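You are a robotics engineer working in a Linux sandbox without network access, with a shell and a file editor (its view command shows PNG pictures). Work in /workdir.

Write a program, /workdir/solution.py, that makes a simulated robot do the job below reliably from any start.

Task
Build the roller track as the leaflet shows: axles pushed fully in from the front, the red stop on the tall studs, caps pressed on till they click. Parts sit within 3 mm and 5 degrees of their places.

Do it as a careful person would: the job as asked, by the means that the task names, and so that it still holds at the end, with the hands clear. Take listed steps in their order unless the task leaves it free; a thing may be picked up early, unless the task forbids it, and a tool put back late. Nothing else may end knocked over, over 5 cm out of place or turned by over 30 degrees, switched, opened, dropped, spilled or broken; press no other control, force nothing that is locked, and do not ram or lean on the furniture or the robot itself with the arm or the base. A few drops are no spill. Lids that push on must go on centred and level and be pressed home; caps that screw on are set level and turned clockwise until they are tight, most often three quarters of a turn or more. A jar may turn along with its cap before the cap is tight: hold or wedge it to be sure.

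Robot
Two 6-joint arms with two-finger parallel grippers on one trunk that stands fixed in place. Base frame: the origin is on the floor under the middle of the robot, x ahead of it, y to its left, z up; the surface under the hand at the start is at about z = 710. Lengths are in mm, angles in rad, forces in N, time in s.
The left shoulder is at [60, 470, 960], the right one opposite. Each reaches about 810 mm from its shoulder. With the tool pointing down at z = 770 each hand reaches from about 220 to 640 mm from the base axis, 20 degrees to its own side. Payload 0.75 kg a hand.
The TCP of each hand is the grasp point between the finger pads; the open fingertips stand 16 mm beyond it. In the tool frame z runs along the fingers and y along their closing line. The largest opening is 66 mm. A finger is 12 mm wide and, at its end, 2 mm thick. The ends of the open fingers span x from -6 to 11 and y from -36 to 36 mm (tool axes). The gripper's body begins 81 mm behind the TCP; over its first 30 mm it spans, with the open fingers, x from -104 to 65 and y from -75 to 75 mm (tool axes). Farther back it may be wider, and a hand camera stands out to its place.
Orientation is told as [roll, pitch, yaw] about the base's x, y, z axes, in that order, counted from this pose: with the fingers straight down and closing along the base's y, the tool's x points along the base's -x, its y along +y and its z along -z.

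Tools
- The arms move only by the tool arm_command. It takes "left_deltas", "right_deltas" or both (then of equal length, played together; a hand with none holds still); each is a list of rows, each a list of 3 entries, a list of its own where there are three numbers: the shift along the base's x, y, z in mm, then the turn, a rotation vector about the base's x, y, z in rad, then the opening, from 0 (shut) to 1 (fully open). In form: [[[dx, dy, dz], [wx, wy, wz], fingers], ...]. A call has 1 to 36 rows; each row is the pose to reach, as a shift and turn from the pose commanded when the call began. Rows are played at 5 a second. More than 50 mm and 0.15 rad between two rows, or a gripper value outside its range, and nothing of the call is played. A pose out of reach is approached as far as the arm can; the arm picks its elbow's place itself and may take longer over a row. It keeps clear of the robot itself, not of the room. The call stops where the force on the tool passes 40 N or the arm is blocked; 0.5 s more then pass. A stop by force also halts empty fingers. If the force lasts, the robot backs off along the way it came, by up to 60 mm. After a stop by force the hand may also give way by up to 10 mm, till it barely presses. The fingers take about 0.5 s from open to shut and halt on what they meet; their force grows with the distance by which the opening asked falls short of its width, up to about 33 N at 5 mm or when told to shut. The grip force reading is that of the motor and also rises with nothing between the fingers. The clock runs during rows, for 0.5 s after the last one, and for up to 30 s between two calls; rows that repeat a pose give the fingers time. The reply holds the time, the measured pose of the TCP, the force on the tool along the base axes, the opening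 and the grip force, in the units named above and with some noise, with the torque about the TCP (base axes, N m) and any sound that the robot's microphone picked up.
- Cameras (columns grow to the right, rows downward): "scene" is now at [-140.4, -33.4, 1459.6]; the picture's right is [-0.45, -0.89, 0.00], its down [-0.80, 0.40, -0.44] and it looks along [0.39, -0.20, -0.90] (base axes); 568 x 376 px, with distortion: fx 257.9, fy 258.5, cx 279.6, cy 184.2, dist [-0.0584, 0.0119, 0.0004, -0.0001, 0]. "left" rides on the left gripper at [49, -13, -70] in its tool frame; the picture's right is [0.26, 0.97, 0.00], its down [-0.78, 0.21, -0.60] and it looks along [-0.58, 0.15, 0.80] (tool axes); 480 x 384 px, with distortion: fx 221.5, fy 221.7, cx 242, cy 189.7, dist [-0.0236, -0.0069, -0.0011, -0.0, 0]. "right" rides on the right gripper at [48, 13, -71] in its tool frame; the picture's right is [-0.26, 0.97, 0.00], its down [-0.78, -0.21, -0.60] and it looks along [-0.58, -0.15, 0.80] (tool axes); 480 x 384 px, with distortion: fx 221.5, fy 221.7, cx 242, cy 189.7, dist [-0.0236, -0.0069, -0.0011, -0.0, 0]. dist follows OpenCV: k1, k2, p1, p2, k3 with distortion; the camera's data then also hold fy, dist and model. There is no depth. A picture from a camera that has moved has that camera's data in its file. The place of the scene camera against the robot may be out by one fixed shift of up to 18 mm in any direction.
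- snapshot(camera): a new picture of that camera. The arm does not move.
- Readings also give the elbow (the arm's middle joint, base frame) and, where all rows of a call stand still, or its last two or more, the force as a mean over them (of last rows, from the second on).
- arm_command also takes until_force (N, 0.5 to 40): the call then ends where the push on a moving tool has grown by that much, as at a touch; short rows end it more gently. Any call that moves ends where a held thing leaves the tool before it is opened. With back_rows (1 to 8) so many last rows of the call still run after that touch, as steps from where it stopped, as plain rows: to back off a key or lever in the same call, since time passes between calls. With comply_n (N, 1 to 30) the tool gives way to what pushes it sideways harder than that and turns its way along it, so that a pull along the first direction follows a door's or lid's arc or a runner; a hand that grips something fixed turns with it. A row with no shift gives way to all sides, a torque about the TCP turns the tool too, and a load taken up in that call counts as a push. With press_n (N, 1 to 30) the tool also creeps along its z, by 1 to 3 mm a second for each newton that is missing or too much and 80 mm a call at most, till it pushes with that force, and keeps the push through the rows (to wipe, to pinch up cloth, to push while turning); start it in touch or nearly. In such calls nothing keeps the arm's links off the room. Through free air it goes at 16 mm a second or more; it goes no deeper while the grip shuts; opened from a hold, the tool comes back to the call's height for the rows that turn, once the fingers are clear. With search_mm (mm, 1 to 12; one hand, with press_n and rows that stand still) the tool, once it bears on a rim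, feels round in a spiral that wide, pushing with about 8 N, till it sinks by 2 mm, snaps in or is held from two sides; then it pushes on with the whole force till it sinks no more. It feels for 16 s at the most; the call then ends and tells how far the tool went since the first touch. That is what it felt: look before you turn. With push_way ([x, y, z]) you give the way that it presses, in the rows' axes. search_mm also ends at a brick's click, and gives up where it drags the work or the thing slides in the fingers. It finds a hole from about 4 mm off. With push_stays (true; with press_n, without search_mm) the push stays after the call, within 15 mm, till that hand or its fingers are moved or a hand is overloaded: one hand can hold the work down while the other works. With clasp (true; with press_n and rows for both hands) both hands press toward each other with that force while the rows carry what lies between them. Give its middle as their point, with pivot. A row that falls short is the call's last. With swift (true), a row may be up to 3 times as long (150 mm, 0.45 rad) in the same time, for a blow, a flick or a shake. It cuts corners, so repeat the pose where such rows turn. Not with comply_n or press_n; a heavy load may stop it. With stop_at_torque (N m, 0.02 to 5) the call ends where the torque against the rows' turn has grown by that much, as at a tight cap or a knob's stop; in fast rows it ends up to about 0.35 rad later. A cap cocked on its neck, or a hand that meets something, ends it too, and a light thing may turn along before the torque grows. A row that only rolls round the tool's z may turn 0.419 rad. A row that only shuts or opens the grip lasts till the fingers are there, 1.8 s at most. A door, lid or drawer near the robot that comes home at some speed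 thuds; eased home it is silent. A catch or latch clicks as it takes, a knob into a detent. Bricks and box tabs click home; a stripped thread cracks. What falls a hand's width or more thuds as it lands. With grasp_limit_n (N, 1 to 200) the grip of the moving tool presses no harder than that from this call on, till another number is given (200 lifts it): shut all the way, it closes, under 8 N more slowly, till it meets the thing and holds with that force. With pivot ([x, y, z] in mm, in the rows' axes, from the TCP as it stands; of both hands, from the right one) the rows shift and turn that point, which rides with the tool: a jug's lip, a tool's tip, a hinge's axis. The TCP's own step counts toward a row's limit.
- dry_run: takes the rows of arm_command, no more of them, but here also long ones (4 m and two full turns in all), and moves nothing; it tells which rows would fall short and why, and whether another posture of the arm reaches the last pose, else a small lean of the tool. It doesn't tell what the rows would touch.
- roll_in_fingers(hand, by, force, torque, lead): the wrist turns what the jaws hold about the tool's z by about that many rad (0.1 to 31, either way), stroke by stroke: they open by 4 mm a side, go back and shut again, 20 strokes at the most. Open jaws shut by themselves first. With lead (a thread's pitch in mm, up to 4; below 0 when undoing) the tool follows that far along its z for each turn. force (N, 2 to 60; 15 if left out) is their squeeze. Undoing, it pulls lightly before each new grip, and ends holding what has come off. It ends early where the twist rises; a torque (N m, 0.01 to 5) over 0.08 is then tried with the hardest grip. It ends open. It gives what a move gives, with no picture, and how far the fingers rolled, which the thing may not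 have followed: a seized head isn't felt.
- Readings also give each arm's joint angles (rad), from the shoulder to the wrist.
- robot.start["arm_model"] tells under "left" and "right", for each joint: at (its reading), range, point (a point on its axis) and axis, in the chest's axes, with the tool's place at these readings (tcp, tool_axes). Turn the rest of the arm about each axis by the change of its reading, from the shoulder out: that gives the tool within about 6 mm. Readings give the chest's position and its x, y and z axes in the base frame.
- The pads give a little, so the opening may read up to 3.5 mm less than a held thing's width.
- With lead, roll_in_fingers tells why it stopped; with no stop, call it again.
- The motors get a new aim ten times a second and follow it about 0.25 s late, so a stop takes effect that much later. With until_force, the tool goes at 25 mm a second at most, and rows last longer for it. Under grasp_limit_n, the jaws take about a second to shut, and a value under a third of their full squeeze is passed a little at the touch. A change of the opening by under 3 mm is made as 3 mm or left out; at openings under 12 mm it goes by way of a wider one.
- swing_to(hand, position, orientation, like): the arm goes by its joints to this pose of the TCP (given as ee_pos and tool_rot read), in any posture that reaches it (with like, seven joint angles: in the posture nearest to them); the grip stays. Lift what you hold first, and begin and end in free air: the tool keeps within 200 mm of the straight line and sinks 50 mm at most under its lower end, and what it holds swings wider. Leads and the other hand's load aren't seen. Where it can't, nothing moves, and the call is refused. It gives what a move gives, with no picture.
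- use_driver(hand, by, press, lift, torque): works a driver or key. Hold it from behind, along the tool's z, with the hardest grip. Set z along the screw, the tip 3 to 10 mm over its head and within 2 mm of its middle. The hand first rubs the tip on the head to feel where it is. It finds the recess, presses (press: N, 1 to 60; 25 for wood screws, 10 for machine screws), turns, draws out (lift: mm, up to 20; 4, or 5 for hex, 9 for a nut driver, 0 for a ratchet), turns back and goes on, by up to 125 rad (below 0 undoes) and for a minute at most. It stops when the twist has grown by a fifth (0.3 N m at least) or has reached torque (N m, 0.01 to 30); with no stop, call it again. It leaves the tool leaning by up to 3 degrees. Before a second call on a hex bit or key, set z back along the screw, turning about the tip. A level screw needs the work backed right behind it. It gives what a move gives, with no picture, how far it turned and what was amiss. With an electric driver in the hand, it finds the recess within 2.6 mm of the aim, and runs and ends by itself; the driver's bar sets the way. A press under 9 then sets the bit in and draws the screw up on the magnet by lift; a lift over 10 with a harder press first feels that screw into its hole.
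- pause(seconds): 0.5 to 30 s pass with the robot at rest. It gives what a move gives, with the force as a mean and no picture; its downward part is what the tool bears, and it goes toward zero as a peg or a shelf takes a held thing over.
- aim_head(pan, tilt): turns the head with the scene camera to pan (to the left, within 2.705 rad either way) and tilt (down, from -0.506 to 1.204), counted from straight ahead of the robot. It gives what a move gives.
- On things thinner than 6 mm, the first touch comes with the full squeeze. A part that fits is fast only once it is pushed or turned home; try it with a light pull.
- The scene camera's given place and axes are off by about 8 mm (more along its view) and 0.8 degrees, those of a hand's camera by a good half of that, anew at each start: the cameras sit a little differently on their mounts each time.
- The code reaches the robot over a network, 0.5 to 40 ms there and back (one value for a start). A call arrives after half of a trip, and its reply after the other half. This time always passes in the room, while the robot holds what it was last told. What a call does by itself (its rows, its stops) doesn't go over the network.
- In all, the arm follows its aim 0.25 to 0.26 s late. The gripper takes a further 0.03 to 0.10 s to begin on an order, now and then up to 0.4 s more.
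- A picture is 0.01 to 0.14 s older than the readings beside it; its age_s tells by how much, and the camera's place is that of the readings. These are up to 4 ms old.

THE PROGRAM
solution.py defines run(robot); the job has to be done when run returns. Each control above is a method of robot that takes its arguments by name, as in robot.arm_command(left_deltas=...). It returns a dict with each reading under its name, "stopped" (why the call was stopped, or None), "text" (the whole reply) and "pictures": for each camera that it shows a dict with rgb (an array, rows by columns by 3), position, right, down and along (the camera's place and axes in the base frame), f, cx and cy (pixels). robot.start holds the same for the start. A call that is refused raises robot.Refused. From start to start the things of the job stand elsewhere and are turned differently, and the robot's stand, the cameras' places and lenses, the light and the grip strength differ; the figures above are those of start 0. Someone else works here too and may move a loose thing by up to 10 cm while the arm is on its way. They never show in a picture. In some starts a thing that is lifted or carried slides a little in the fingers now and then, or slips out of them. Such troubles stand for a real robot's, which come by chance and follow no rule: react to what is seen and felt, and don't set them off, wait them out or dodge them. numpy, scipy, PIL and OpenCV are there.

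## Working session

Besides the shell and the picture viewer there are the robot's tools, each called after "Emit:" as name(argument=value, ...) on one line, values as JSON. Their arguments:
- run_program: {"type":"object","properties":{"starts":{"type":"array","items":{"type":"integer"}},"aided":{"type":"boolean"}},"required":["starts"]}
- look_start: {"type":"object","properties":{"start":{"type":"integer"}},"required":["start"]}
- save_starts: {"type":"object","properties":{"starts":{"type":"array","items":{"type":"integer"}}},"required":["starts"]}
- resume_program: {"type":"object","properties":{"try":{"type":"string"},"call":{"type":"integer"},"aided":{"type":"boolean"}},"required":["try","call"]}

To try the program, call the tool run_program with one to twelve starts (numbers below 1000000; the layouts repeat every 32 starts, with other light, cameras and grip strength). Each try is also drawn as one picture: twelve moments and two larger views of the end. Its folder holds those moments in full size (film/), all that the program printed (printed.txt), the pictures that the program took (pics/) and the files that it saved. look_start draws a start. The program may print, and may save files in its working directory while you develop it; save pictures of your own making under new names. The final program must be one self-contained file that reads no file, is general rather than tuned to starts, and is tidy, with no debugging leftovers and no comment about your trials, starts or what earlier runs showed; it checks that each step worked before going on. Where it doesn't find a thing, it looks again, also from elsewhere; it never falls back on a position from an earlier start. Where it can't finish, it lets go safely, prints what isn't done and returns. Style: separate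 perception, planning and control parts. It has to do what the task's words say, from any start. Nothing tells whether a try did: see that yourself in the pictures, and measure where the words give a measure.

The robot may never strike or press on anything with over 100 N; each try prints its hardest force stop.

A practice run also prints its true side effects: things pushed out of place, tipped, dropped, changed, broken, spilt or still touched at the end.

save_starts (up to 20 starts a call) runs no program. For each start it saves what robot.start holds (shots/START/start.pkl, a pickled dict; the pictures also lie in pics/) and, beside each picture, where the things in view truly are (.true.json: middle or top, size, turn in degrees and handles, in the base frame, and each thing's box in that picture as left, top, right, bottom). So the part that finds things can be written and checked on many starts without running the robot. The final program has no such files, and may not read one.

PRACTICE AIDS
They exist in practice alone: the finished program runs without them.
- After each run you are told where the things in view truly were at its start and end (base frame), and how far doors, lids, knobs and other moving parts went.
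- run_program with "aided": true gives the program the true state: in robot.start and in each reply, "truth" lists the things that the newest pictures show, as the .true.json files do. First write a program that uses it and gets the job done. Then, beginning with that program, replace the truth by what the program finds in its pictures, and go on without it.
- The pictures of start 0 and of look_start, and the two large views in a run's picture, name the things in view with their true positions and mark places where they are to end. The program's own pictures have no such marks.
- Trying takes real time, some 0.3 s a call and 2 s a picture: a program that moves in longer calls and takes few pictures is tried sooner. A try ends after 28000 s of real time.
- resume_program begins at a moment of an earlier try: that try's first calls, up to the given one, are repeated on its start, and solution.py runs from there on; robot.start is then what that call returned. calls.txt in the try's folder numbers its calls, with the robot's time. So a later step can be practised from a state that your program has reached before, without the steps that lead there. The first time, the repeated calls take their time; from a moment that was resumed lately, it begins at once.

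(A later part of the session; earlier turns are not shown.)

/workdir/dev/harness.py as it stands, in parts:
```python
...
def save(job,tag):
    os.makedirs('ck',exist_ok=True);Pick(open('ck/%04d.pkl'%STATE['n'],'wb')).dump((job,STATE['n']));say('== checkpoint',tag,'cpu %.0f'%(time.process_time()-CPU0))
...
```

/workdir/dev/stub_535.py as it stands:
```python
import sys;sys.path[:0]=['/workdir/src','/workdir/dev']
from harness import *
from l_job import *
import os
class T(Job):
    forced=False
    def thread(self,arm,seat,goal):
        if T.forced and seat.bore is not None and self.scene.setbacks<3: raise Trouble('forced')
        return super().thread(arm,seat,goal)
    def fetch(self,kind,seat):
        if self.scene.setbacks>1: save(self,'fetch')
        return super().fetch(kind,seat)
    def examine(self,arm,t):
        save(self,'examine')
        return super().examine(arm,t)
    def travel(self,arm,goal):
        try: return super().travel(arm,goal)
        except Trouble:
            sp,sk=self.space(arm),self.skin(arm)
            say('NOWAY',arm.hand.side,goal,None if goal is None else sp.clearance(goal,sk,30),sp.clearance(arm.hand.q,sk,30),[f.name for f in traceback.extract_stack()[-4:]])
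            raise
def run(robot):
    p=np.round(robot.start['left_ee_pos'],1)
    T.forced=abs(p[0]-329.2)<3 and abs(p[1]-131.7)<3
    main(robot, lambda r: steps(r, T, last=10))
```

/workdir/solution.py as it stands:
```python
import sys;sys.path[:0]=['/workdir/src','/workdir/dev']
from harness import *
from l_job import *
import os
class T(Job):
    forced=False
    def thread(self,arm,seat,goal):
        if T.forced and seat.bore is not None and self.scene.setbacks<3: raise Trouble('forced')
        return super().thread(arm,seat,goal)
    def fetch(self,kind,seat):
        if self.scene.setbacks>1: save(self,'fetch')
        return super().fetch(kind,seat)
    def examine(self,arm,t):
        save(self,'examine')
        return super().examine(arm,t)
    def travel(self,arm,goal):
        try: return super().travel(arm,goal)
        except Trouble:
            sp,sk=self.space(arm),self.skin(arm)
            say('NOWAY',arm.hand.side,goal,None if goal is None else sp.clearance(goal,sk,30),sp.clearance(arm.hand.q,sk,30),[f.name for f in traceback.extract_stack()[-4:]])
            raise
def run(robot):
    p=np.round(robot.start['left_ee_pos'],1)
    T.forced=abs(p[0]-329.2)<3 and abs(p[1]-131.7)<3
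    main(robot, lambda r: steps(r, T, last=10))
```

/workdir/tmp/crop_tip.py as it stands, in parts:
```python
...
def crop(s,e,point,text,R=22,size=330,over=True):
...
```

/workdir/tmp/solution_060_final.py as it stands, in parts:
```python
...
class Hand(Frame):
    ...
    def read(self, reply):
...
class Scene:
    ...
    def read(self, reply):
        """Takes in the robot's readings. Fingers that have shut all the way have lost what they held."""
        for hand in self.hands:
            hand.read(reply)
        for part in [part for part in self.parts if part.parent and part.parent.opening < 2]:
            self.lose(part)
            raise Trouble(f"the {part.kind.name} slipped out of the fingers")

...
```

Emit:
run_program(starts=[535,567], aided=false)

```text
start 535: the program ran to its end; ended at 44 s after 20 calls; force stops 0; side effects: none; picture: runs/064_start535/film.png
truly, at the start (base frame, mm): blue side rail middle [258.0, -155.0, 743.0], turned -90.0 degrees; blue side rail middle [306.0, -155.0, 743.0], turned -90.0 degrees; orange roller middle [289.0, 161.0, 737.0], turned -90.0 degrees; headed axle middle [304.0, -370.0, 734.0], turned -90.0 degrees; orange roller middle [289.0, 103.0, 737.0], turned -90.0 degrees; headed axle middle [304.0, -420.0, 734.0], turned -90.0 degrees; orange roller middle [289.0, 45.0, 737.0], turned -90.0 degrees; headed axle middle [304.0, -470.0, 734.0], turned -90.0 degrees; orange roller middle [401.0, 161.0, 737.0], turned -90.0 degrees; headed axle middle [456.0, -370.0, 734.0], turned -90.0 degrees; orange roller middle [401.0, 103.0, 737.0], turned -90.0 degrees; headed axle middle [456.0, -420.0, 734.0], turned -90.0 degrees; orange roller middle [401.0, 45.0, 737.0], turned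 -90.0 degrees; headed axle middle [456.0, -470.0, 734.0], turned -90.0 degrees; red end stop middle [521.0, -155.0, 733.0], turned -90.0 degrees; yellow stud cap middle [499.0, 165.0, 730.0], turned -90.0 degrees
truly, at the end (base frame, mm): blue side rail middle [258.0, -155.0, 743.0], turned -90.0 degrees; blue side rail middle [306.0, -155.0, 743.0], turned -90.0 degrees; orange roller middle [289.0, 161.0, 737.0], turned -90.0 degrees; headed axle middle [304.0, -370.0, 734.0], turned -90.0 degrees; orange roller middle [289.0, 103.0, 737.0], turned -90.0 degrees; headed axle middle [304.0, -420.0, 734.0], turned -90.0 degrees; orange roller middle [289.0, 45.0, 737.0], turned -90.0 degrees; headed axle middle [304.0, -470.0, 734.0], turned -90.0 degrees; orange roller middle [401.0, 161.0, 737.0], turned -90.0 degrees; headed axle middle [456.0, -370.0, 734.0], turned -90.0 degrees; orange roller middle [401.0, 103.0, 737.0], turned -90.0 degrees; headed axle middle [456.0, -420.0, 734.0], turned -90.0 degrees; orange roller middle [401.0, 45.0, 737.0], turned -90.0 degrees; headed axle middle [456.0, -470.0, 734.0], turned -90.0 degrees; red end stop middle [521.0, -155.0, 733.0], turned -90.0 degrees; yellow stud cap middle [499.0, 165.0, 730.0], turned -90.0 degrees
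_pickle.PicklingError: Can't pickle <class '<run_path>.T'>: import of module '<run_path>' failed

start 567: the program ran to its end; ended at 44 s after 20 calls; force stops 0; side effects: none; picture: runs/064_start567/film.png
truly, at the start (base frame, mm): blue side rail middle [258.0, -155.0, 743.0], turned -90.0 degrees; blue side rail middle [306.0, -155.0, 743.0], turned -90.0 degrees; orange roller middle [289.0, 161.0, 737.0], turned -90.0 degrees; headed axle middle [304.0, -370.0, 734.0], turned -90.0 degrees; orange roller middle [289.0, 103.0, 737.0], turned -90.0 degrees; headed axle middle [304.0, -420.0, 734.0], turned -90.0 degrees; orange roller middle [289.0, 45.0, 737.0], turned -90.0 degrees; headed axle middle [304.0, -470.0, 734.0], turned -90.0 degrees; orange roller middle [401.0, 161.0, 737.0], turned -90.0 degrees; headed axle middle [456.0, -370.0, 734.0], turned -90.0 degrees; orange roller middle [401.0, 103.0, 737.0], turned -90.0 degrees; headed axle middle [456.0, -420.0, 734.0], turned -90.0 degrees; orange roller middle [401.0, 45.0, 737.0], turned -90.0 degrees; headed axle middle [456.0, -470.0, 734.0], turned -90.0 degrees; red end stop middle [521.0, -155.0, 733.0], turned -90.0 degrees; yellow stud cap middle [499.0, 165.0, 730.0], turned -90.0 degrees
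truly, at the end (base frame, mm): blue side rail middle [258.0, -155.0, 743.0], turned -90.0 degrees; blue side rail middle [306.0, -155.0, 743.0], turned -90.0 degrees; orange roller middle [289.0, 161.0, 737.0], turned -90.0 degrees; headed axle middle [304.0, -370.0, 734.0], turned -90.0 degrees; orange roller middle [289.0, 103.0, 737.0], turned -90.0 degrees; headed axle middle [304.0, -420.0, 734.0], turned -90.0 degrees; orange roller middle [289.0, 45.0, 737.0], turned -90.0 degrees; headed axle middle [304.0, -470.0, 734.0], turned -90.0 degrees; orange roller middle [401.0, 161.0, 737.0], turned -90.0 degrees; headed axle middle [456.0, -370.0, 734.0], turned -90.0 degrees; orange roller middle [401.0, 103.0, 737.0], turned -90.0 degrees; headed axle middle [456.0, -420.0, 734.0], turned -90.0 degrees; orange roller middle [401.0, 45.0, 737.0], turned -90.0 degrees; headed axle middle [456.0, -470.0, 734.0], turned -90.0 degrees; red end stop middle [521.0, -155.0, 733.0], turned -90.0 degrees; yellow stud cap middle [499.0, 165.0, 730.0], turned -90.0 degrees
_pickle.PicklingError: Can't pickle <class '<run_path>.T'>: import of module '<run_path>' failed
```

```bash
cd /workdir && python3 - <<'E'
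s=open('solution.py').read()
a,b=s.split('def run(robot):')
open('dev/t535.py','w').write(a)
open('solution.py','w').write("import sys;sys.path[:0]=['/workdir/src','/workdir/dev']\nfrom t535 import *\ndef run(robot):"+b)
E
cp solution.py dev/stub_535.py; cat solution.py
```

```text
import sys;sys.path[:0]=['/workdir/src','/workdir/dev']
from t535 import *
def run(robot):
    p=np.round(robot.start['left_ee_pos'],1)
    T.forced=abs(p[0]-329.2)<3 and abs(p[1]-131.7)<3
    main(robot, lambda r: steps(r, T, last=10))
```

Emit:
run_program(starts=[535,567], aided=false)

```text
start 535: the program ran to its end; ended at 962 s after 756 calls; force stops 0; side effects: none; picture: runs/065_start535/film.png
truly, at the start (base frame, mm): blue side rail middle [258.0, -155.0, 743.0], turned -90.0 degrees; blue side rail middle [306.0, -155.0, 743.0], turned -90.0 degrees; orange roller middle [289.0, 161.0, 737.0], turned -90.0 degrees; headed axle middle [304.0, -370.0, 734.0], turned -90.0 degrees; orange roller middle [289.0, 103.0, 737.0], turned -90.0 degrees; headed axle middle [304.0, -420.0, 734.0], turned -90.0 degrees; orange roller middle [289.0, 45.0, 737.0], turned -90.0 degrees; headed axle middle [304.0, -470.0, 734.0], turned -90.0 degrees; orange roller middle [401.0, 161.0, 737.0], turned -90.0 degrees; headed axle middle [456.0, -370.0, 734.0], turned -90.0 degrees; orange roller middle [401.0, 103.0, 737.0], turned -90.0 degrees; headed axle middle [456.0, -420.0, 734.0], turned -90.0 degrees; orange roller middle [401.0, 45.0, 737.0], turned -90.0 degrees; headed axle middle [456.0, -470.0, 734.0], turned -90.0 degrees; red end stop middle [521.0, -155.0, 733.0], turned -90.0 degrees; yellow stud cap middle [499.0, 165.0, 730.0], turned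 -90.0 degrees
truly, at the end (base frame, mm): blue side rail middle [372.0, -155.0, 755.0], turned -90.0 degrees; blue side rail middle [468.0, -155.0, 755.0], turned -90.0 degrees; orange roller middle [420.0, -51.0, 763.0], turned -90.0 degrees; headed axle middle [305.0, -370.0, 734.0], turned -90.0 degrees; orange roller middle [419.0, -219.0, 762.0], turned -90.0 degrees; headed axle middle [305.0, -420.0, 734.0], turned -90.0 degrees; orange roller middle [421.0, -259.0, 763.0], turned -90.0 degrees; headed axle middle [305.0, -470.0, 734.0], turned -90.0 degrees; orange roller middle [420.0, -91.0, 763.0], turned -90.0 degrees; headed axle middle [286.0, -273.0, 728.0], turned -179.0 degrees; orange roller middle [419.0, -133.0, 762.0], turned -90.0 degrees; headed axle middle [457.0, -420.0, 734.0], turned -90.0 degrees; orange roller middle [420.0, -177.0, 762.0], turned -90.0 degrees; headed axle middle [416.0, -259.0, 764.0], turned -90.0 degrees; red end stop middle [522.0, -155.0, 733.0], turned -90.0 degrees; yellow stud cap middle [499.0, 165.0, 730.0], turned -90.0 degrees

start 567: the program ran to its end; ended at 694 s after 501 calls; force stops 0; side effects: none; picture: runs/065_start567/film.png
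truly, at the start (base frame, mm): blue side rail middle [258.0, -155.0, 743.0], turned -90.0 degrees; blue side rail middle [306.0, -155.0, 743.0], turned -90.0 degrees; orange roller middle [289.0, 161.0, 737.0], turned -90.0 degrees; headed axle middle [304.0, -370.0, 734.0], turned -90.0 degrees; orange roller middle [289.0, 103.0, 737.0], turned -90.0 degrees; headed axle middle [304.0, -420.0, 734.0], turned -90.0 degrees; orange roller middle [289.0, 45.0, 737.0], turned -90.0 degrees; headed axle middle [304.0, -470.0, 734.0], turned -90.0 degrees; orange roller middle [401.0, 161.0, 737.0], turned -90.0 degrees; headed axle middle [456.0, -370.0, 734.0], turned -90.0 degrees; orange roller middle [401.0, 103.0, 737.0], turned -90.0 degrees; headed axle middle [456.0, -420.0, 734.0], turned -90.0 degrees; orange roller middle [401.0, 45.0, 737.0], turned -90.0 degrees; headed axle middle [456.0, -470.0, 734.0], turned -90.0 degrees; red end stop middle [521.0, -155.0, 733.0], turned -90.0 degrees; yellow stud cap middle [499.0, 165.0, 730.0], turned -90.0 degrees
truly, at the end (base frame, mm): blue side rail middle [370.0, -156.0, 755.0], turned -90.0 degrees; blue side rail middle [467.0, -155.0, 755.0], turned -90.0 degrees; orange roller middle [418.0, -49.0, 762.0], turned -90.0 degrees; headed axle middle [304.0, -370.0, 734.0], turned -90.0 degrees; orange roller middle [418.0, -219.0, 762.0], turned -90.0 degrees; headed axle middle [304.0, -420.0, 734.0], turned -90.0 degrees; orange roller middle [420.0, -261.0, 763.0], turned -90.0 degrees; headed axle middle [304.0, -470.0, 734.0], turned -90.0 degrees; orange roller middle [419.0, -133.0, 762.0], turned -90.0 degrees; headed axle middle [284.0, -94.0, 728.0], turned -179.0 degrees; orange roller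 middle [417.0, -93.0, 763.0], turned -90.0 degrees; headed axle middle [414.0, -261.0, 764.0], turned -90.0 degrees; orange roller middle [418.0, -176.0, 762.0], turned -90.0 degrees; headed axle middle [456.0, -470.0, 734.0], turned -90.0 degrees; red end stop middle [521.0, -155.0, 733.0], turned -90.0 degrees; yellow stud cap middle [499.0, 165.0, 730.0], turned -90.0 degrees
```

```bash
cd /workdir; cp tmp/solution_060_final.py solution.py; for r in 535 567; do echo == $r; awk '/=== step 10/{f=1} f' runs/065_start$r/log.txt | grep -E "BLOCKED|TROUBLE|NOWAY|checkpoint|===|FAILED|Trace" | cut -c1-150; done; awk '/=== step 10/{f=1} f' runs/065_start535/log.txt | grep -vE "  move" | head -60 | cut -c1-190
```

```text
== 535
 358  425.0 === step 10 axle [-105.]
 370  436.5 == checkpoint examine cpu 85
 391  479.6 BLOCKED axle 104 0 [10.6  2.2 -1.3]
 400  490.1 BLOCKED axle 104 1 [10.2  3.5 -2.6]
 409  500.4 BLOCKED axle 104 2 [10.4  2.1 -2.3]
 418  510.8 BLOCKED axle 104 3 [15.4  4.  -2.3]
 426  513.3 TROUBLE 0 the axle would not go in
 426  513.3 == checkpoint examine cpu 94
 448  555.5 BLOCKED axle 104 0 [ 9.7  0.2 -1.2]
 457  565.7 BLOCKED axle 104 1 [12.9  3.1 -1.9]
 466  576.0 BLOCKED axle 104 2 [14.1  1.7 -2.4]
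 478  587.5 BLOCKED axle 104 3 [12.7  3.6 -2.8]
 486  590.1 TROUBLE 1 the axle would not go in
 487  598.3 == checkpoint examine cpu 102
 508  632.2 BLOCKED axle 104 0 [12.2  2.1 -2.4]
 517  642.6 BLOCKED axle 104 1 [11.7  2.9 -1.6]
 526  653.1 BLOCKED axle 104 2 [16.   3.9 -2.1]
 535  663.5 BLOCKED axle 104 3 [12.2  3.1 -2.3]
 543  666.1 TROUBLE 2 the axle would not go in
 569  698.8 == checkpoint fetch cpu 115
 581  713.8 == checkpoint examine cpu 118
 601  747.7 BLOCKED axle 104 0 [11.6  3.8 -0.7]
 610  758.0 BLOCKED axle 104 1 [14.1  3.8 -2.7]
 643  792.7 BLOCKED axle 8 0 [ 9.2  1.7 -3.4]
 649  801.8 BLOCKED axle 8 1 [10.8  2.9 -1.6]
 669  834.4 == checkpoint fetch cpu 131
 682  854.8 TROUBLE 3 the axle would not go all the way in
 682  854.8 == checkpoint examine cpu 133
 725  920.7 BLOCKED axle 8 0 [10.6  4.4 -1.4]
 753  946.6 == checkpoint axle; resume call 753 cpu 143
 756  962.2 === retire None
== 567
 354  444.4 === step 10 axle [-105.]
 366  458.3 == checkpoint examine cpu 85
 381  496.7 TROUBLE 0 forced
 381  496.7 == checkpoint examine cpu 90
 394  519.0 TROUBLE 1 forced
 395  527.0 == checkpoint examine cpu 95
 409  554.2 TROUBLE 2 forced
 425  581.2 == checkpoint fetch cpu 103
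 437  596.2 == checkpoint examine cpu 106
 499  685.0 == checkpoint axle; resume call 499 cpu 116
 501  694.5 === retire None
 358  425.0 === step 10 axle [-105.]
 358  425.0 fetch 2.6 right [  38.4 -216.4   11.5] None
 360  430.1 look 0.17s kit 736/0.69 r [-0.2  0.1  0.7 -0.3  0.4  0.1]
 360  430.1 target axle 80/0.91 [-0.3  1.5 -0.3]
 362  431.2 look 0.12s kit 584/0.66 r [-0.2  0.2 -0.2  0.  -0.   0. ]
 362  431.2 target axle 79/0.78 [-0.6  1.5 -0.7]
 365  433.4 look 0.11s kit 412/0.48 r [-0.1  0.4 -0.1  0.1 -0.1  0. ]
 365  433.4 close 86/0.86 [ 0.3 -0.1  5.8]
 367  434.3 look 0.10s kit 373/0.43 r [-0.4 -0.  -0.6 -0.  -0.   0. ]
 367  434.3 close 86/0.67 [ 0.8  0.  -0. ]
 370  436.5 look 0.16s kit 502/0.54 r [ 0.9  0.1  0.7 -0.1  0.1 -0. ] axle [ 0.3 -0.1 -1.1 -0.   1.9  0. ] 86/0.53
 370  436.5 approach 1.1
 370  436.5 == checkpoint examine cpu 85
 375  452.7 look 0.28s kit 1045/0.82 l [ 0.3  0.3 -0.9  0.4 -0.1  0.1] r [-0.4 -0.   0.  -0.1  0.1 -0.1] axle [ 0.7  0.4  0.2 -0.  -1.4  0.4] 133/0.65
 375  452.7 examined 36/0.69 [148.  148.1 116.7] [125.2   0.9   8.9]
 378  459.5 look 0.26s kit 1055/0.82 l [ 1.2 -0.3 -0.7 -0.1  0.3  0. ] r [-0.5 -0.   0.1 -0.1 -0.2  0.1] axle [ 0.1  0.1 -0.  -0.  -0.2  0.1] 199/0.77
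 378  459.5 examined 101/0.92 [  2.5 137.7 201.5] [125.3   1.    9.1]
 378  459.5 approach 1.0
 382  469.2 look 0.27s kit 848/0.78 l [ 0.   0.7  0.2  0.3 -0.1  0.1] r [-0.5  0.4 -0.7 -0.1  0.4  0. ]
 385  470.5 look 0.20s kit 839/0.77 l [-0.  -0.1 -0.1 -0.   0.  -0. ] r [ 0.3  0.1  0.2 -0.2  0.2  0.1]
 385  470.5 keys [0.3 0.9 0.2 0.3 0.9 0.5]
 388  471.5 look 0.21s kit 839/0.79 l [-0.1 -0.1 -0.1  0.  -0.  -0. ] r [0.5 0.2 0.3 0.  0.1 0. ]
 388  471.5 keys [-1.  -0.  -0.7 -1.  -0.  -0.4]
 391  479.6 look 0.20s kit 834/0.77 l [-0.8  0.   0.6  0.   0.  -0. ] r [-0.4  0.5  0.4 -0.  -0.   0.1]
 391  479.6 keys [-5.7 -1.1 -4.2 -5.7 -0.8 -3.4]
 391  479.6 BLOCKED axle 104 0 [10.6  2.2 -1.3]
 394  481.0 look 0.22s kit 819/0.83 l [-0.   0.  -0.3  0.  -0.  -0. ] r [ 0.1  0.5  0.1 -0.  -0.  -0. ] axle [ 0.1  0.2  1.1  0.  -0.2  0.1] 134/0.82
 394  481.0 keys [-0.  -1.1 -1.7 -0.  -1.  -1.7]
 397  482.1 look 0.22s kit 832/0.79 l [-0.1 -0.  -0.2  0.  -0.   0. ] r [ 0.3 -0.   0.1 -0.1 -0.  -0. ] axle [-0.3  0.1  0.3  0.   0.2  0.1] 133/0.71
 397  482.1 keys [ 1.  -0.5  0.5  1.  -0.5  0.2]
 400  490.1 look 0.22s kit 830/0.79 l [-0.1 -0.4  1.4 -0.1 -0.   0. ] r [-0.1 -0.3  0.1 -0.   0.1 -0. ] axle [-0.2  0.   0.3 -0.  -0.2  0. ] 139/0.69
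 400  490.1 keys [-5.8 -0.3 -3.5 -5.8 -0.2 -2.6]
 400  490.1 BLOCKED axle 104 1 [10.2  3.5 -2.6]
 403  491.4 look 0.21s kit 855/0.80 l [ 1.2  0.7 -0.2  0.  -0.   0.1] r [-0.2  0.4  0.1 -0.   0.  -0. ] axle [ 0.  -0.1  0.3 -0.  -0.3 -0.1] 134/0.69
 403  491.4 keys [ 0.1 -1.  -1.8  0.1 -1.  -1.2]
 406  492.4 look 0.21s kit 827/0.79 l [-0.   0.  -0.1  0.   0.  -0. ] r [ 0.3 -0.1  0.  -0.1  0.   0. ] axle [ 0. -0. -0. -0.  0.  0.] 129/0.71
 406  492.4 keys [-0.  -0.1  0.  -0.  -0.2 -0. ]
 409  500.4 look 0.23s kit 835/0.78 l [-0.7  0.1 -0.4  0.   0.1 -0.1] r [-0.4 -0.3 -0.3 -0.   0.1 -0.1] axle [-0.4 -0.2  0.2 -0.   0.2 -0.1] 143/0.70
 409  500.4 keys [-6.2  2.2 -2.8 -6.2  1.6 -2.3]
 409  500.4 BLOCKED axle 104 2 [10.4  2.1 -2.3]
 412  501.6 look 0.23s kit 838/0.78 l [ 0.1  0.  -0.2  0.  -0.  -0. ] r [-0.3  0.2  0.1 -0.   0.   0.1] axle [ 0.1 -0.1  0.6 -0.  -0.8 -0.1] 140/0.64
 412  501.6 keys [ 0.2  1.3 -1.8  0.2  1.2 -1.1]
 415  502.7 look 0.24s kit 842/0.78 l [ 0.   0.  -0.1  0.   0.  -0. ] r [ 0.2 -0.1 -0.2 -0.1  0.1  0. ] axle [-0.1 -0.   0.2 -0.  -0.  -0. ] 140/0.66
 415  502.7 keys [-1.3  0.4 -1.  -1.3  0.5 -0.6]
 418  510.8 look 0.21s kit 847/0.79 l [-0.2 -0.2  0.5 -0.  -0.   0. ] r [-0.3 -0.1  0.2 -0.   0.  -0.1] axle [-0.2  0.1  0.7 -0.  -0.6  0.1] 139/0.73
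 418  510.8 keys [-6.4 -0.2 -5.1 -6.3  0.  -3.6]
 418  510.8 BLOCKED axle 104 3 [15.4  4.  -2.3]
 420  510.8 look 0.29s kit 853/0.80 l [-0. -0. -0. -0. -0.  0.] r [-0.  0.  0.  0. -0. -0.] axle [ 0.1  0.  -0.  -0.  -0.1  0. ] 141/0.77
 420  510.8 keys [-103.8    0.6   -3.8 -103.7    0.8   -2.1]
 423  512.3 look 0.21s kit 820/0.78 l [ 0.3 -0.  -0.2  0.   0.1  0.1] r [ 0.1 -0.1 -0.2 -0.1  0.1  0. ] axle [ 0.  -0.   0.7 -0.  -0.8 -0. ] 128/0.73
 423  512.3 keys [ 0.4  0.  -2.   0.4 -0.1 -1. ]
 426  513.3 look 0.22s kit 808/0.78 l [ 0.2 -0.3  0.4 -0.1 -0.   0. ] r [ 0.3  0.4  0.2 -0.  -0.   0.1] axle [ 0.3 -0.1  0.1  0.  -0.6 -0.1] 136/0.74
 426  513.3 keys [ 0.2  0.1 -0.9  0.2  0.  -0.4]
 426  513.3 TROUBLE 0 the axle would not go in
 426  513.3 approach 3.5
 426  513.3 == checkpoint examine cpu 94
 432  534.8 look 0.30s kit 852/0.81 l [-1.5 -0.4  0.5  0.2  0.  -0. ] r [ 0.2 -0.3  0.4 -0.1 -0.1 -0. ] axle [ 1.1  0.1 -0.4  0.  -1.8 -0.1] 129/0.77
 432  534.8 examined 42/0.86 [116.3 115.9  90.2] [125.5   0.   18.5]
 435  538.0 look 0.30s kit 1206/0.83 l [-0.7  0.5 -0.1  0.  -0.3  0. ] r [ 0.1 -0.  -0.4 -0.2  0.1  0.1] axle [-0.1 -0.1  0.5  0.  -0.  -0. ] 148/0.81
 435  538.0 examined 61/0.90 [ 96.9  97.9 202. ] [125.3  -0.   19. ]
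```

```bash
cd /workdir && awk '/=== step 10/{f=1} f' runs/065_start535/log.txt | grep -E "keys|BLOCKED|examined|TROUBLE" | sed -n '24,125p' | cut -c1-90 | awk '{$2="";printf "%s | ",$0} NR%3==0{print ""}'; echo; sed -n '1925,1942p;1792,1840p' solution.py; grep -n "^Mouth\|^FROM_\|^ANY_H" solution.py; python3 - <<'E'
from PIL import Image
ims=[Image.open(f'/workdir/runs/065_start535/fit/{n:04d}.jpg') for n in (375,378,388,391)]
print([i.size for i in ims])
W=Image.new('RGB',(1440,1152))
for i,m in enumerate(ims): W.paste(m.crop((0,0,720,576)),(720*(i%2),576*(i//2)))
W.save('/workdir/tmp/v535.png')
E
```

```text
435  examined 61/0.90 [ 96.9 97.9 202. ] [125.3 -0. 19. ] | 442  keys [ 0.4 1.1 -1.1 0.4 1. -1.2] | 445  keys [-0.3 -0.3 -1.1 -0.3 -0.4 -1. ] | 
448  keys [-5.4 1. -3.3 -5.4 1. -2.5] | 448  BLOCKED axle 104 0 [ 9.7 0.2 -1.2] | 451  keys [-0.2 -1.1 -1.6 -0.2 -0.8 -1.8] | 
454  keys [-0.1 0.1 0.9 -0.1 0.4 0.7] | 457  keys [-5.9 0.2 -2.6 -5.9 0.1 -2. ] | 457  BLOCKED axle 104 1 [12.9 3.1 -1.9] | 
460  keys [-0.5 -1.1 -0.7 -0.5 -1.1 -0.5] | 463  keys [0. 1.1 0.7 0. 1.4 0.3] | 466  keys [-6.6 1.1 -4.6 -6.6 0.5 -3.8] | 
466  BLOCKED axle 104 2 [14.1 1.7 -2.4] | 469  keys [ 1.5 -0.4 -2.1 1.5 -0.5 -1.2] | 472  keys [1.5 0.7 2.9 1.5 0.7 2. ] | 
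475  keys [-0.2 0.2 -1.2 -0.1 -0.2 -0.3] | 478  keys [-6.8 0.2 -3.8 -6.8 0.2 -3.6] | 478  BLOCKED axle 104 3 [12.7 3.6 -2.8] | 
480  keys [-104.4 1.8 -2.8 -104.4 1.8 -2.9] | 483  keys [ 1. -1.1 -1.2 1. -0.8 -0.6] | 486  keys [ 1.7 -0.8 -1.6 1.7 -0.8 -1. ] | 
486  TROUBLE 1 the axle would not go in | 492  examined 38/0.76 [114.5 117.2 92.1] [124.5 -0.1 24.6] | 495  examined 68/0.91 [ 95.8 97.1 199.3] [124.5 -0.1 24.5] | 
502  keys [ 0.3 -0.7 0.2 0.3 -0.5 0.1] | 505  keys [-0.7 0.4 0.4 -0.7 0.4 0.4] | 508  keys [-5.6 0.2 -3.9 -5.6 0.4 -3.3] | 
508  BLOCKED axle 104 0 [12.2 2.1 -2.4] | 511  keys [-0.8 0. -1. -0.8 -0. -0.6] | 514  keys [-0.8 1.1 -0. -0.8 1.1 -0.4] | 
517  keys [-5.9 0.1 -5.4 -5.9 -0.1 -4.2] | 517  BLOCKED axle 104 1 [11.7 2.9 -1.6] | 520  keys [ 0.8 -0.3 -4.6 0.8 -0.2 -2.8] | 
523  keys [-0.2 -0.2 -1.1 -0.2 0.1 -0.8] | 526  keys [-6.4 -1.1 -4.5 -6.4 -1.3 -4.1] | 526  BLOCKED axle 104 2 [16. 3.9 -2.1] | 
529  keys [ 0.8 1.7 -0.4 0.8 1.6 0.2] | 532  keys [-0.6 0.4 0.1 -0.6 -0. -0.3] | 535  keys [-6.1 -0.2 -7.9 -6. -0.6 -5.6] | 
535  BLOCKED axle 104 3 [12.2 3.1 -2.3] | 537  keys [-103.7 0.8 -9.7 -103.6 0.4 -7.4] | 540  keys [ 1.1 0.2 -4.1 1.2 0.1 -2.4] | 
543  keys [ 1.1 -1. -2.5 1.1 -1. -1.4] | 543  TROUBLE 2 the axle would not go in | 549  keys [ 0.7 -0.3 16. 1. -0.4 17.8] | 
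552  keys [ 0.5 -0.3 -2. 0.6 -0.4 -1.2] | 555  keys [0.9 0.7 2.8 1. 0.7 3.1] | 558  keys [1.2 1. 3. 1.3 1. 3.3] | 
561  keys [1. 1. 2.8 1.2 1. 3.2] | 564  keys [1.8 1.2 3.2 1.6 1.2 3.5] | 585  examined 34/0.76 [147.3 153.8 125. ] [126.2 1.3 18.8] | 
588  examined 59/1.00 [ 64.1 159.5 248.8] [126.1 1.4 19.6] | 595  keys [-0.6 0.3 -1.6 -0.6 -0. -1.5] | 598  keys [-0.2 1.1 -0.7 -0.2 0.6 -0.9] | 
601  keys [-7. 0. -3.7 -7. -0.5 -2.8] | 601  BLOCKED axle 104 0 [11.6 3.8 -0.7] | 604  keys [ 0.1 0.8 -0.6 0.1 1.1 0. ] | 
607  keys [-0.8 -0.5 -0.5 -0.8 -0.3 -0.1] | 610  keys [-6.4 -0.6 -3.6 -6.4 -1.4 -2.7] | 610  BLOCKED axle 104 1 [14.1 3.8 -2.7] | 
613  keys [ 0.5 0.4 -2.4 0.5 0.2 -1.8] | 616  keys [ 1.1 -0. 0.8 1.1 0.1 0.7] | 619  keys [ 0.7 0.4 -1.1 0.7 0.3 -0.5] | 
619  keys [-96.7 -2.1 -0.4 -96.7 -2.2 0.2] | 622  keys [ 0.9 0. 0.7 0.9 -0.1 0.6] | 622  keys [-91.1 0. 0.7 -91.1 -0.1 0.6] | 
625  keys [ 0.9 0.8 0. 0.9 0.7 -0.2] | 625  keys [-81.6 0.8 0. -81.6 0.7 -0.2] | 628  keys [-1.3 0. 0.5 -1.3 -0.4 0.6] | 
631  keys [-0.9 0.5 0.3 -0.9 0.3 0.1] | 634  keys [-1.6 -0.5 -2.9 -1.6 -0.2 -2.1] | 637  keys [-2.8 -0.9 -2.4 -2.8 -0.5 -1.8] | 
637  keys [-13.8 -0.9 -2.4 -13.8 -0.5 -1.8] | 640  keys [ 0.5 0.1 -2. 0.5 0.3 -1.4] | 643  keys [-6. -0.2 -3.4 -6. 0.2 -2.9] | 
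643  BLOCKED axle 8 0 [ 9.2 1.7 -3.4] | 643  keys [-7.5 -0.2 -3.4 -7.5 0.2 -2.9] | 646  keys [ 1.1 -0.6 -2.6 1.1 -0.3 -2.2] | 
649  keys [-6.1 -0.5 -2.9 -6.1 -0. -2.6] | 649  BLOCKED axle 8 1 [10.8 2.9 -1.6] | 654  keys [-6.3 0.2 -0.1 -6.3 0.3 -0.1] | 
682  TROUBLE 3 the axle would not go all the way in | 688  examined 35/0.71 [146.3 149.2 114.9] [126.3 0.4 13.2] | 691  examined 60/1.00 [ 67.2 160.6 247.3] [126.2 0.4 13.7] | 
698  keys [ 0.3 -0. -0.6 0.3 -0.2 -0.5] | 701  keys [-0.3 1. -0. -0.3 0.8 0. ] | 704  keys [-1.7 -0.7 -0.9 -1.7 -0.3 -0.9] | 
704  keys [-99.2 -0.7 -0.9 -99.2 -0.3 -0.9] | 707  keys [-1. -1.2 0.1 -1. -1.2 0.2] | 707  keys [-93. -1.2 0.1 -93. -1.2 0.2] | 
710  keys [-1.3 -0.2 -1.4 -1.3 0.2 -0.8] | 710  keys [-83.8 -0.2 -1.4 -83.8 0.2 -0.8] | 713  keys [-0.5 -0.6 -0. -0.5 -0.6 0.2] | 
716  keys [-1. 0.7 -1. -1. 0.7 -1. ] | 719  keys [-2.3 0.7 -0.2 -2.3 0.2 0. ] | 722  keys [-1.5 -0.7 -1.2 -1.5 -0.2 -0.9] | 
722  keys [-12.5 -0.7 -1.2 -12.5 -0.2 -0.9] | 725  keys [-5. -0.8 -4. -5. -0.6 -2.5] | 725  BLOCKED axle 8 0 [10.6 4.4 -1.4] | 
725  keys [-6.5 -0.8 -4. -6.5 -0.6 -2.5] | 728  keys [ 0.3 -1. -1.5 0.3 -0.8 -1.3] | 731  keys [-2.6 -0.8 -1.6 -2.6 -0.5 -1.5] | 

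def views(space, target, distances, elevations, across=0 * X):
    """Each (cost, posture) in which the hand's camera has the target just clear of its fingertips, the best first.

    It is to look across the given direction rather than along it.
    """
    hand, found = space.hand, []
    sight = hand.camera.local[:3, :3] @ unit((0, -0.2, 1))
    for azimuth, elevation, roll in product(np.arange(0, 360, 22.5) * DEG, np.array(elevations) * DEG, (0, -0.7, 0.7)):
        way = rot(Z * azimuth) @ rot(Y * elevation) @ X
        r = rot(way * roll) @ basis(way, np.cross(Z, way)) @ basis(sight, Y).T
        for distance in distances:
            q = space.posture(pose(target - distance * way - r @ hand.camera.local[:3, 3], r))
            if q is not None:
                found.append((distance / 25 + space.effort(q) / 4 + 20 * (way @ across) ** 2, q))
    return sorted(found, key=lambda entry: entry[0])


def plan_showing(space, other, part, t):
    """The posture that holds a part at a pose, but shifted along y till the other hand's camera can come close."""
    shoulder, skin = apply(other.stand, other.chain.shoulder), hand_skin(part.kind.width)
    skin, tool, best = np.vstack([skin, apply(part.local, part.kind.skin)]), t @ inv(part.local), None
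    for shift in np.outer(np.arange(0, 240, 20), Y * np.sign(shoulder[1])):
        tip, q = apply(t, part.kind.keys[0]) + shift, space.posture(shifted(tool, shift))
        if q is not None and abs(tip[1]) < 130 and sweep(q, best) < 1 and space.clearance(q, skin, 4) > 1:
            best = q
            if norm((tip - shoulder)[:2]) < 660:
                break
    return best


def plan_view(scene, space, part, others, elevations, count=14):
    """The postures from which a free hand's camera, with those of the others, tells most of a part's keys."""
    hand, keys, skin = space.hand, part.keys, hand_skin(WIDEST)
    now, opening, chosen = hand.q, hand.opening, []
    stay = [(0, now)] if elevations is ANY_HEIGHT else []
    for _, q in stay + views(space, keys[0], (150, 190, 240, 300, 380, 480), elevations):
        eye, needed = apply(hand.place(q), hand.camera.local[:3, 3]), 18 if chosen else 12
        if all(norm(eye - other) > 70 for other, _ in chosen) and space.clearance(q, skin, 18) >= needed:
            chosen.append((eye, q))
            if len(chosen) == count:
                break
    doubts = []
    for _, q in chosen:
        hand.set(q, WIDEST)
        doubts.append(scene.doubt(part, [hand, *others]) * (0.8 if q is now else 1) * (1 + scene.whim() / 10))
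    hand.set(now, opening)
    return [chosen[k][1] for k in np.argsort(doubts)]


    def sway(self, way, mouth):
        """Two joint steps that move the points at a mouth by 1 mm across the way. They spare the sticky shoulder."""
        hand, across = self.hand, np.linalg.svd([way])[2][1:].T
        jacobian = np.kron(np.eye(2), hand.stand[:3, :3]) @ hand.chain.jacobian(hand.q)
        rows = [(np.eye(3) - 0.7 * np.outer(way, way)) @ (jacobian[:3] + np.cross(jacobian[3:].T, lever).T)
                for lever in np.array(mouth.points + mouth.pivots) - hand.local[:3, 3]]
        wanted = np.vstack([across] * len(mouth.points) + [0 * across] * (len(mouth.pivots) + 2))
        return np.linalg.lstsq(np.vstack(rows + [np.diag([25, 3000, 25, 15, 15, 15])]), wanted, rcond=None)[0].T

    def feel(self, tool, way, mouth, radius):
        """Moves the tool slowly to a pose, circling on the way, so that what it holds slips off the rim of a mouth."""
        rows = np.arange(1, 37)
        angles, radii = rows * np.pi / 3, radius * np.interp(rows, (6, 12, 30, 33), (0, 1, 1, 0))
        circles = (radii * [np.cos(angles), np.sin(angles)]).T @ self.sway(way, mouth)
        shares = np.interp(rows, (0, 3, 8, 30, 36), (0, 0.25, 0.42, 0.65, 1))
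        self.follow(self.line(tool, shares) + circles, False)

    def grip(self, opening):
1434:FROM_ABOVE, FROM_THE_SIDE, ANY_HEIGHT = (55, 70), (15, 28), (20, 35, 50, 70)
1516:Mouth = namedtuple("Mouth", "before points pivots", defaults=[[]])
[(1440, 576), (1440, 576), (1440, 576), (1440, 576)]
```

View /workdir/tmp/v535.png

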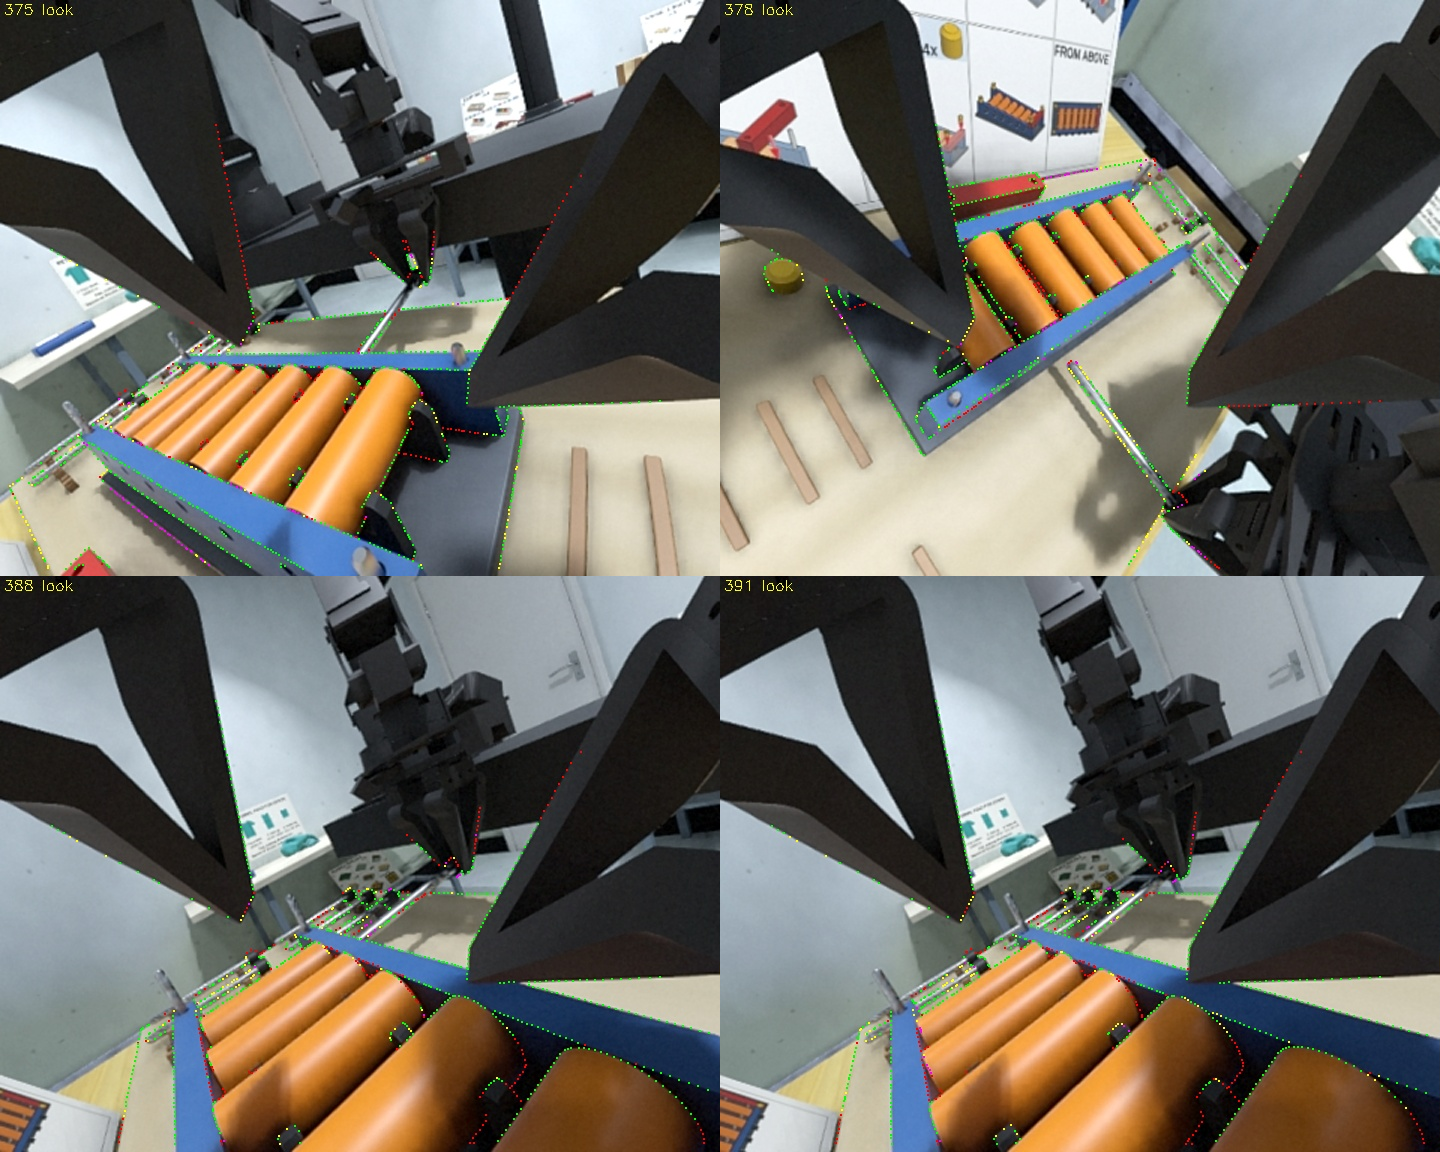

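```bash
cd /workdir && python3 - <<'E'
from PIL import Image
W=Image.new('RGB',(1440,1150))
for i,n in enumerate((388,391,619)):
    m=Image.open(f'/workdir/runs/065_start535/fit/{n:04d}.jpg')
    W.paste(m.crop((320,240,500,384)).resize((480,384),Image.LANCZOS),(480*i,0))
for i,n in enumerate(('640_left','644_left','659_left','641_right','645_right','660_right')):
    W.paste(Image.open(f'/workdir/runs/062_start535/pics/{n}.png').convert('RGB').rotate(180),(480*(i%3),384+384*(i//3)))
W.save('/workdir/tmp/v535.png')
E
sed -n '1437,1514p;1521,1545p;1582,1595p' solution.py
```

```text
def tool_turn(kind, side, lean):
    """How the tool is turned in a part's frame: closing across it, one way round or the other, and leaning along it."""
    return rot(kind.closing * lean) @ basis(np.cross(side * kind.closing, -Z), side * kind.closing)


def grips(kind, fine=False):
    """The poses, in a part's frame, in which the tool can hold it; the fine choice adds more, and off-centre ones."""
    twists, offsets, leans = (0,), [0 * Z], LEANS
    if fine and kind is CAP:
        twists, offsets, leans = np.array([0, 7, 14]) * DEG, np.outer((0, 3), Z), np.arange(-50, 51, 5) * DEG
    elif fine and kind.proper is STOP:
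        offsets = np.outer((0, 4, 7), Z)
    elif fine and kind is ROLLER:
        offsets = np.outer(either_way(16, 30), X)
    sides, leans = ((1,), np.r_[leans, FALLEN_LEANS]) if kind is CAP else ((1, -1), leans)
    for point, side, lean, twist, offset in product(kind.grips, sides, leans, twists, offsets):
        r = rot(Z * twist) @ tool_turn(kind, side, lean)
        yield pose(point + offset - r @ (FINGER_X, 0, FINGER_END - kind.depth), r)


def spins(kind, t):
    """The poses that are the same as this one but for a turn about a round part's axis."""
    if kind.axis is None:
        return [t]
    if kind is CAP:
        return [t @ pose(r=rot(Z * angle)) for angle in np.arange(0, 360, 20) * DEG]
    level = basis(t[:3, 0], np.cross(Z, t[:3, 0]))
    return [pose(t[:3, 3], level @ rot(X * angle)) for angle in LEANS]


def as_picked(kind, t, fine=False):
    """The poses in which a part lying at t may come to be in the fingers, each with a cost.

    The fingers can tip a bar, and with the fine choice also push it aside as they shut.
    """
    if kind.axis is not None:
        return [(spun, 0) for spun in spins(kind, t)]
    skews, shifts = ((0, 8, 14, 20), (0, 4)) if fine else ((0, 4, 8, 14), (0,))
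    return [(t @ pose(sign * shift * X, rot(sign * skew * DEG * Y)), skew / 2.5 + shift)
            for sign, skew, shift in product((1, -1), skews, shifts) if sign > 0 or skew or shift]


def as_placed(kind, t):
    """The poses that do for a part that is to be at t."""
    return [(spun, 0) for end in kind.ends for spun in spins(kind, t @ end)]


def strain(kind, grip):
    """The cost of holding a bar off its middle."""
    return (apply(grip, (FINGER_X, 0, 8))[1] * (kind.solids[0].high - kind.solids[0].low).prod() / 2e6) ** 2


def sweep(q, other):
    """The cost of swinging a held part far round between two postures."""
    return 0 if other is None else 1.5 * (np.maximum(np.abs(q - other) - 1.3, 0) ** 2).sum()


def cheapest(space, options, grip, skin, shifts, bound=np.inf, other=None):
    """Of the (pose, cost) options for a part, the best for the arm at all the shifts; gives (cost, pose).

    The part is carried from there to the other posture, or back, if one is given.
    """
    ranked, best = [], (bound, None)
    for t, cost in (option for option in options if (option[0] @ grip)[2, 2] < -0.4):
        postures = list(takewhile(lambda q: q is not None, (space.posture(shifted(t @ grip, s)) for s in shifts)))
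        if len(postures) == len(shifts):
            cost += space.whim() + max(map(space.effort, postures)) + sweep(postures[0], other)
            ranked.append((cost, t, postures))
    for cost, t, postures in sorted(ranked, key=lambda entry: entry[0]):
        if cost >= best[0]:
            break
        clearance = min(space.clearance(q, skin, 4) for q in postures)
        cost += (4 - clearance) ** 2 / 2 + 25 * max(1 - clearance, 0)
        if clearance > -2 and cost < best[0]:
            best = (cost, t)
    return best


class Seat:
    """Where a part belongs, the mouths that it passes, in their order, and the way that it comes.

    It is let go so far short of its home, and counts as set once it is within the slack of that.
    Where it binds in the hand within the glide of that, it is left to slide down by itself.
    """

    def __init__(self, home, mouths=(), way=-Z, short=0, slack=3):
        self.home, self.mouths, self.way, self.short, self.slack = home, mouths, way, short, slack
        self.bore = home if way is X else None
        self.pose = shifted(home, -short * way)
        self.stroke = (mouths[0].before if mouths else 5) + 14
        self.glide = max(9, mouths[-1].before - 20) if mouths else 6

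    def best(self, space, kind, grip, bound=np.inf, start=None):
        return cheapest(space, as_placed(kind, self.pose), grip, hand_skin(kind.width + RELEASE_PLAY),
                        [0 * self.way, -self.stroke * self.way], bound, start)

    def lag(self, part):
        """How far a part on its way into the seat is from where it is let go; infinite if it is elsewhere."""
        offsets = min((part.keys - apply(t, part.kind.keys) for t, _ in as_placed(part.kind, self.pose)), key=norm)
        lag, aside = lag_and_aside(offsets, self.way)
        return lag if aside < (6 if self.bore is None else 15) and -self.short - 6 < lag < self.stroke else np.inf

    def push(self, part, point):
def spots(scene, kind):
    """The places where a part can be put down for a while."""
    if kind is ROLLER:
        seats = [Seat(t) for t in RUNNERS] + [roller_seat(scene, y) for y in SLOTS[3:]]
        return [seat for seat in seats if scene.vacant(kind, [seat.pose])]
    if kind.proper is RAIL:
        poses = level_poses(list(product((-112, -160), (0, -45, 45), (0,))), [0])
    else:
        yaws = {STOP: (0, np.pi / 2), AXLE: (0, np.pi / 2, -np.pi / 2)}.get(kind.proper, (0,))
        places = [(-135, y, 0) for y in (0, 60, -60, 120, -120)]
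        poses = level_poses(places + ([(100, -120, 0), (100, -175, 0)] if kind is CAP else []), yaws)
    return [Seat(t) for t in scene.vacant(kind, poses @ kind.rest)]
```

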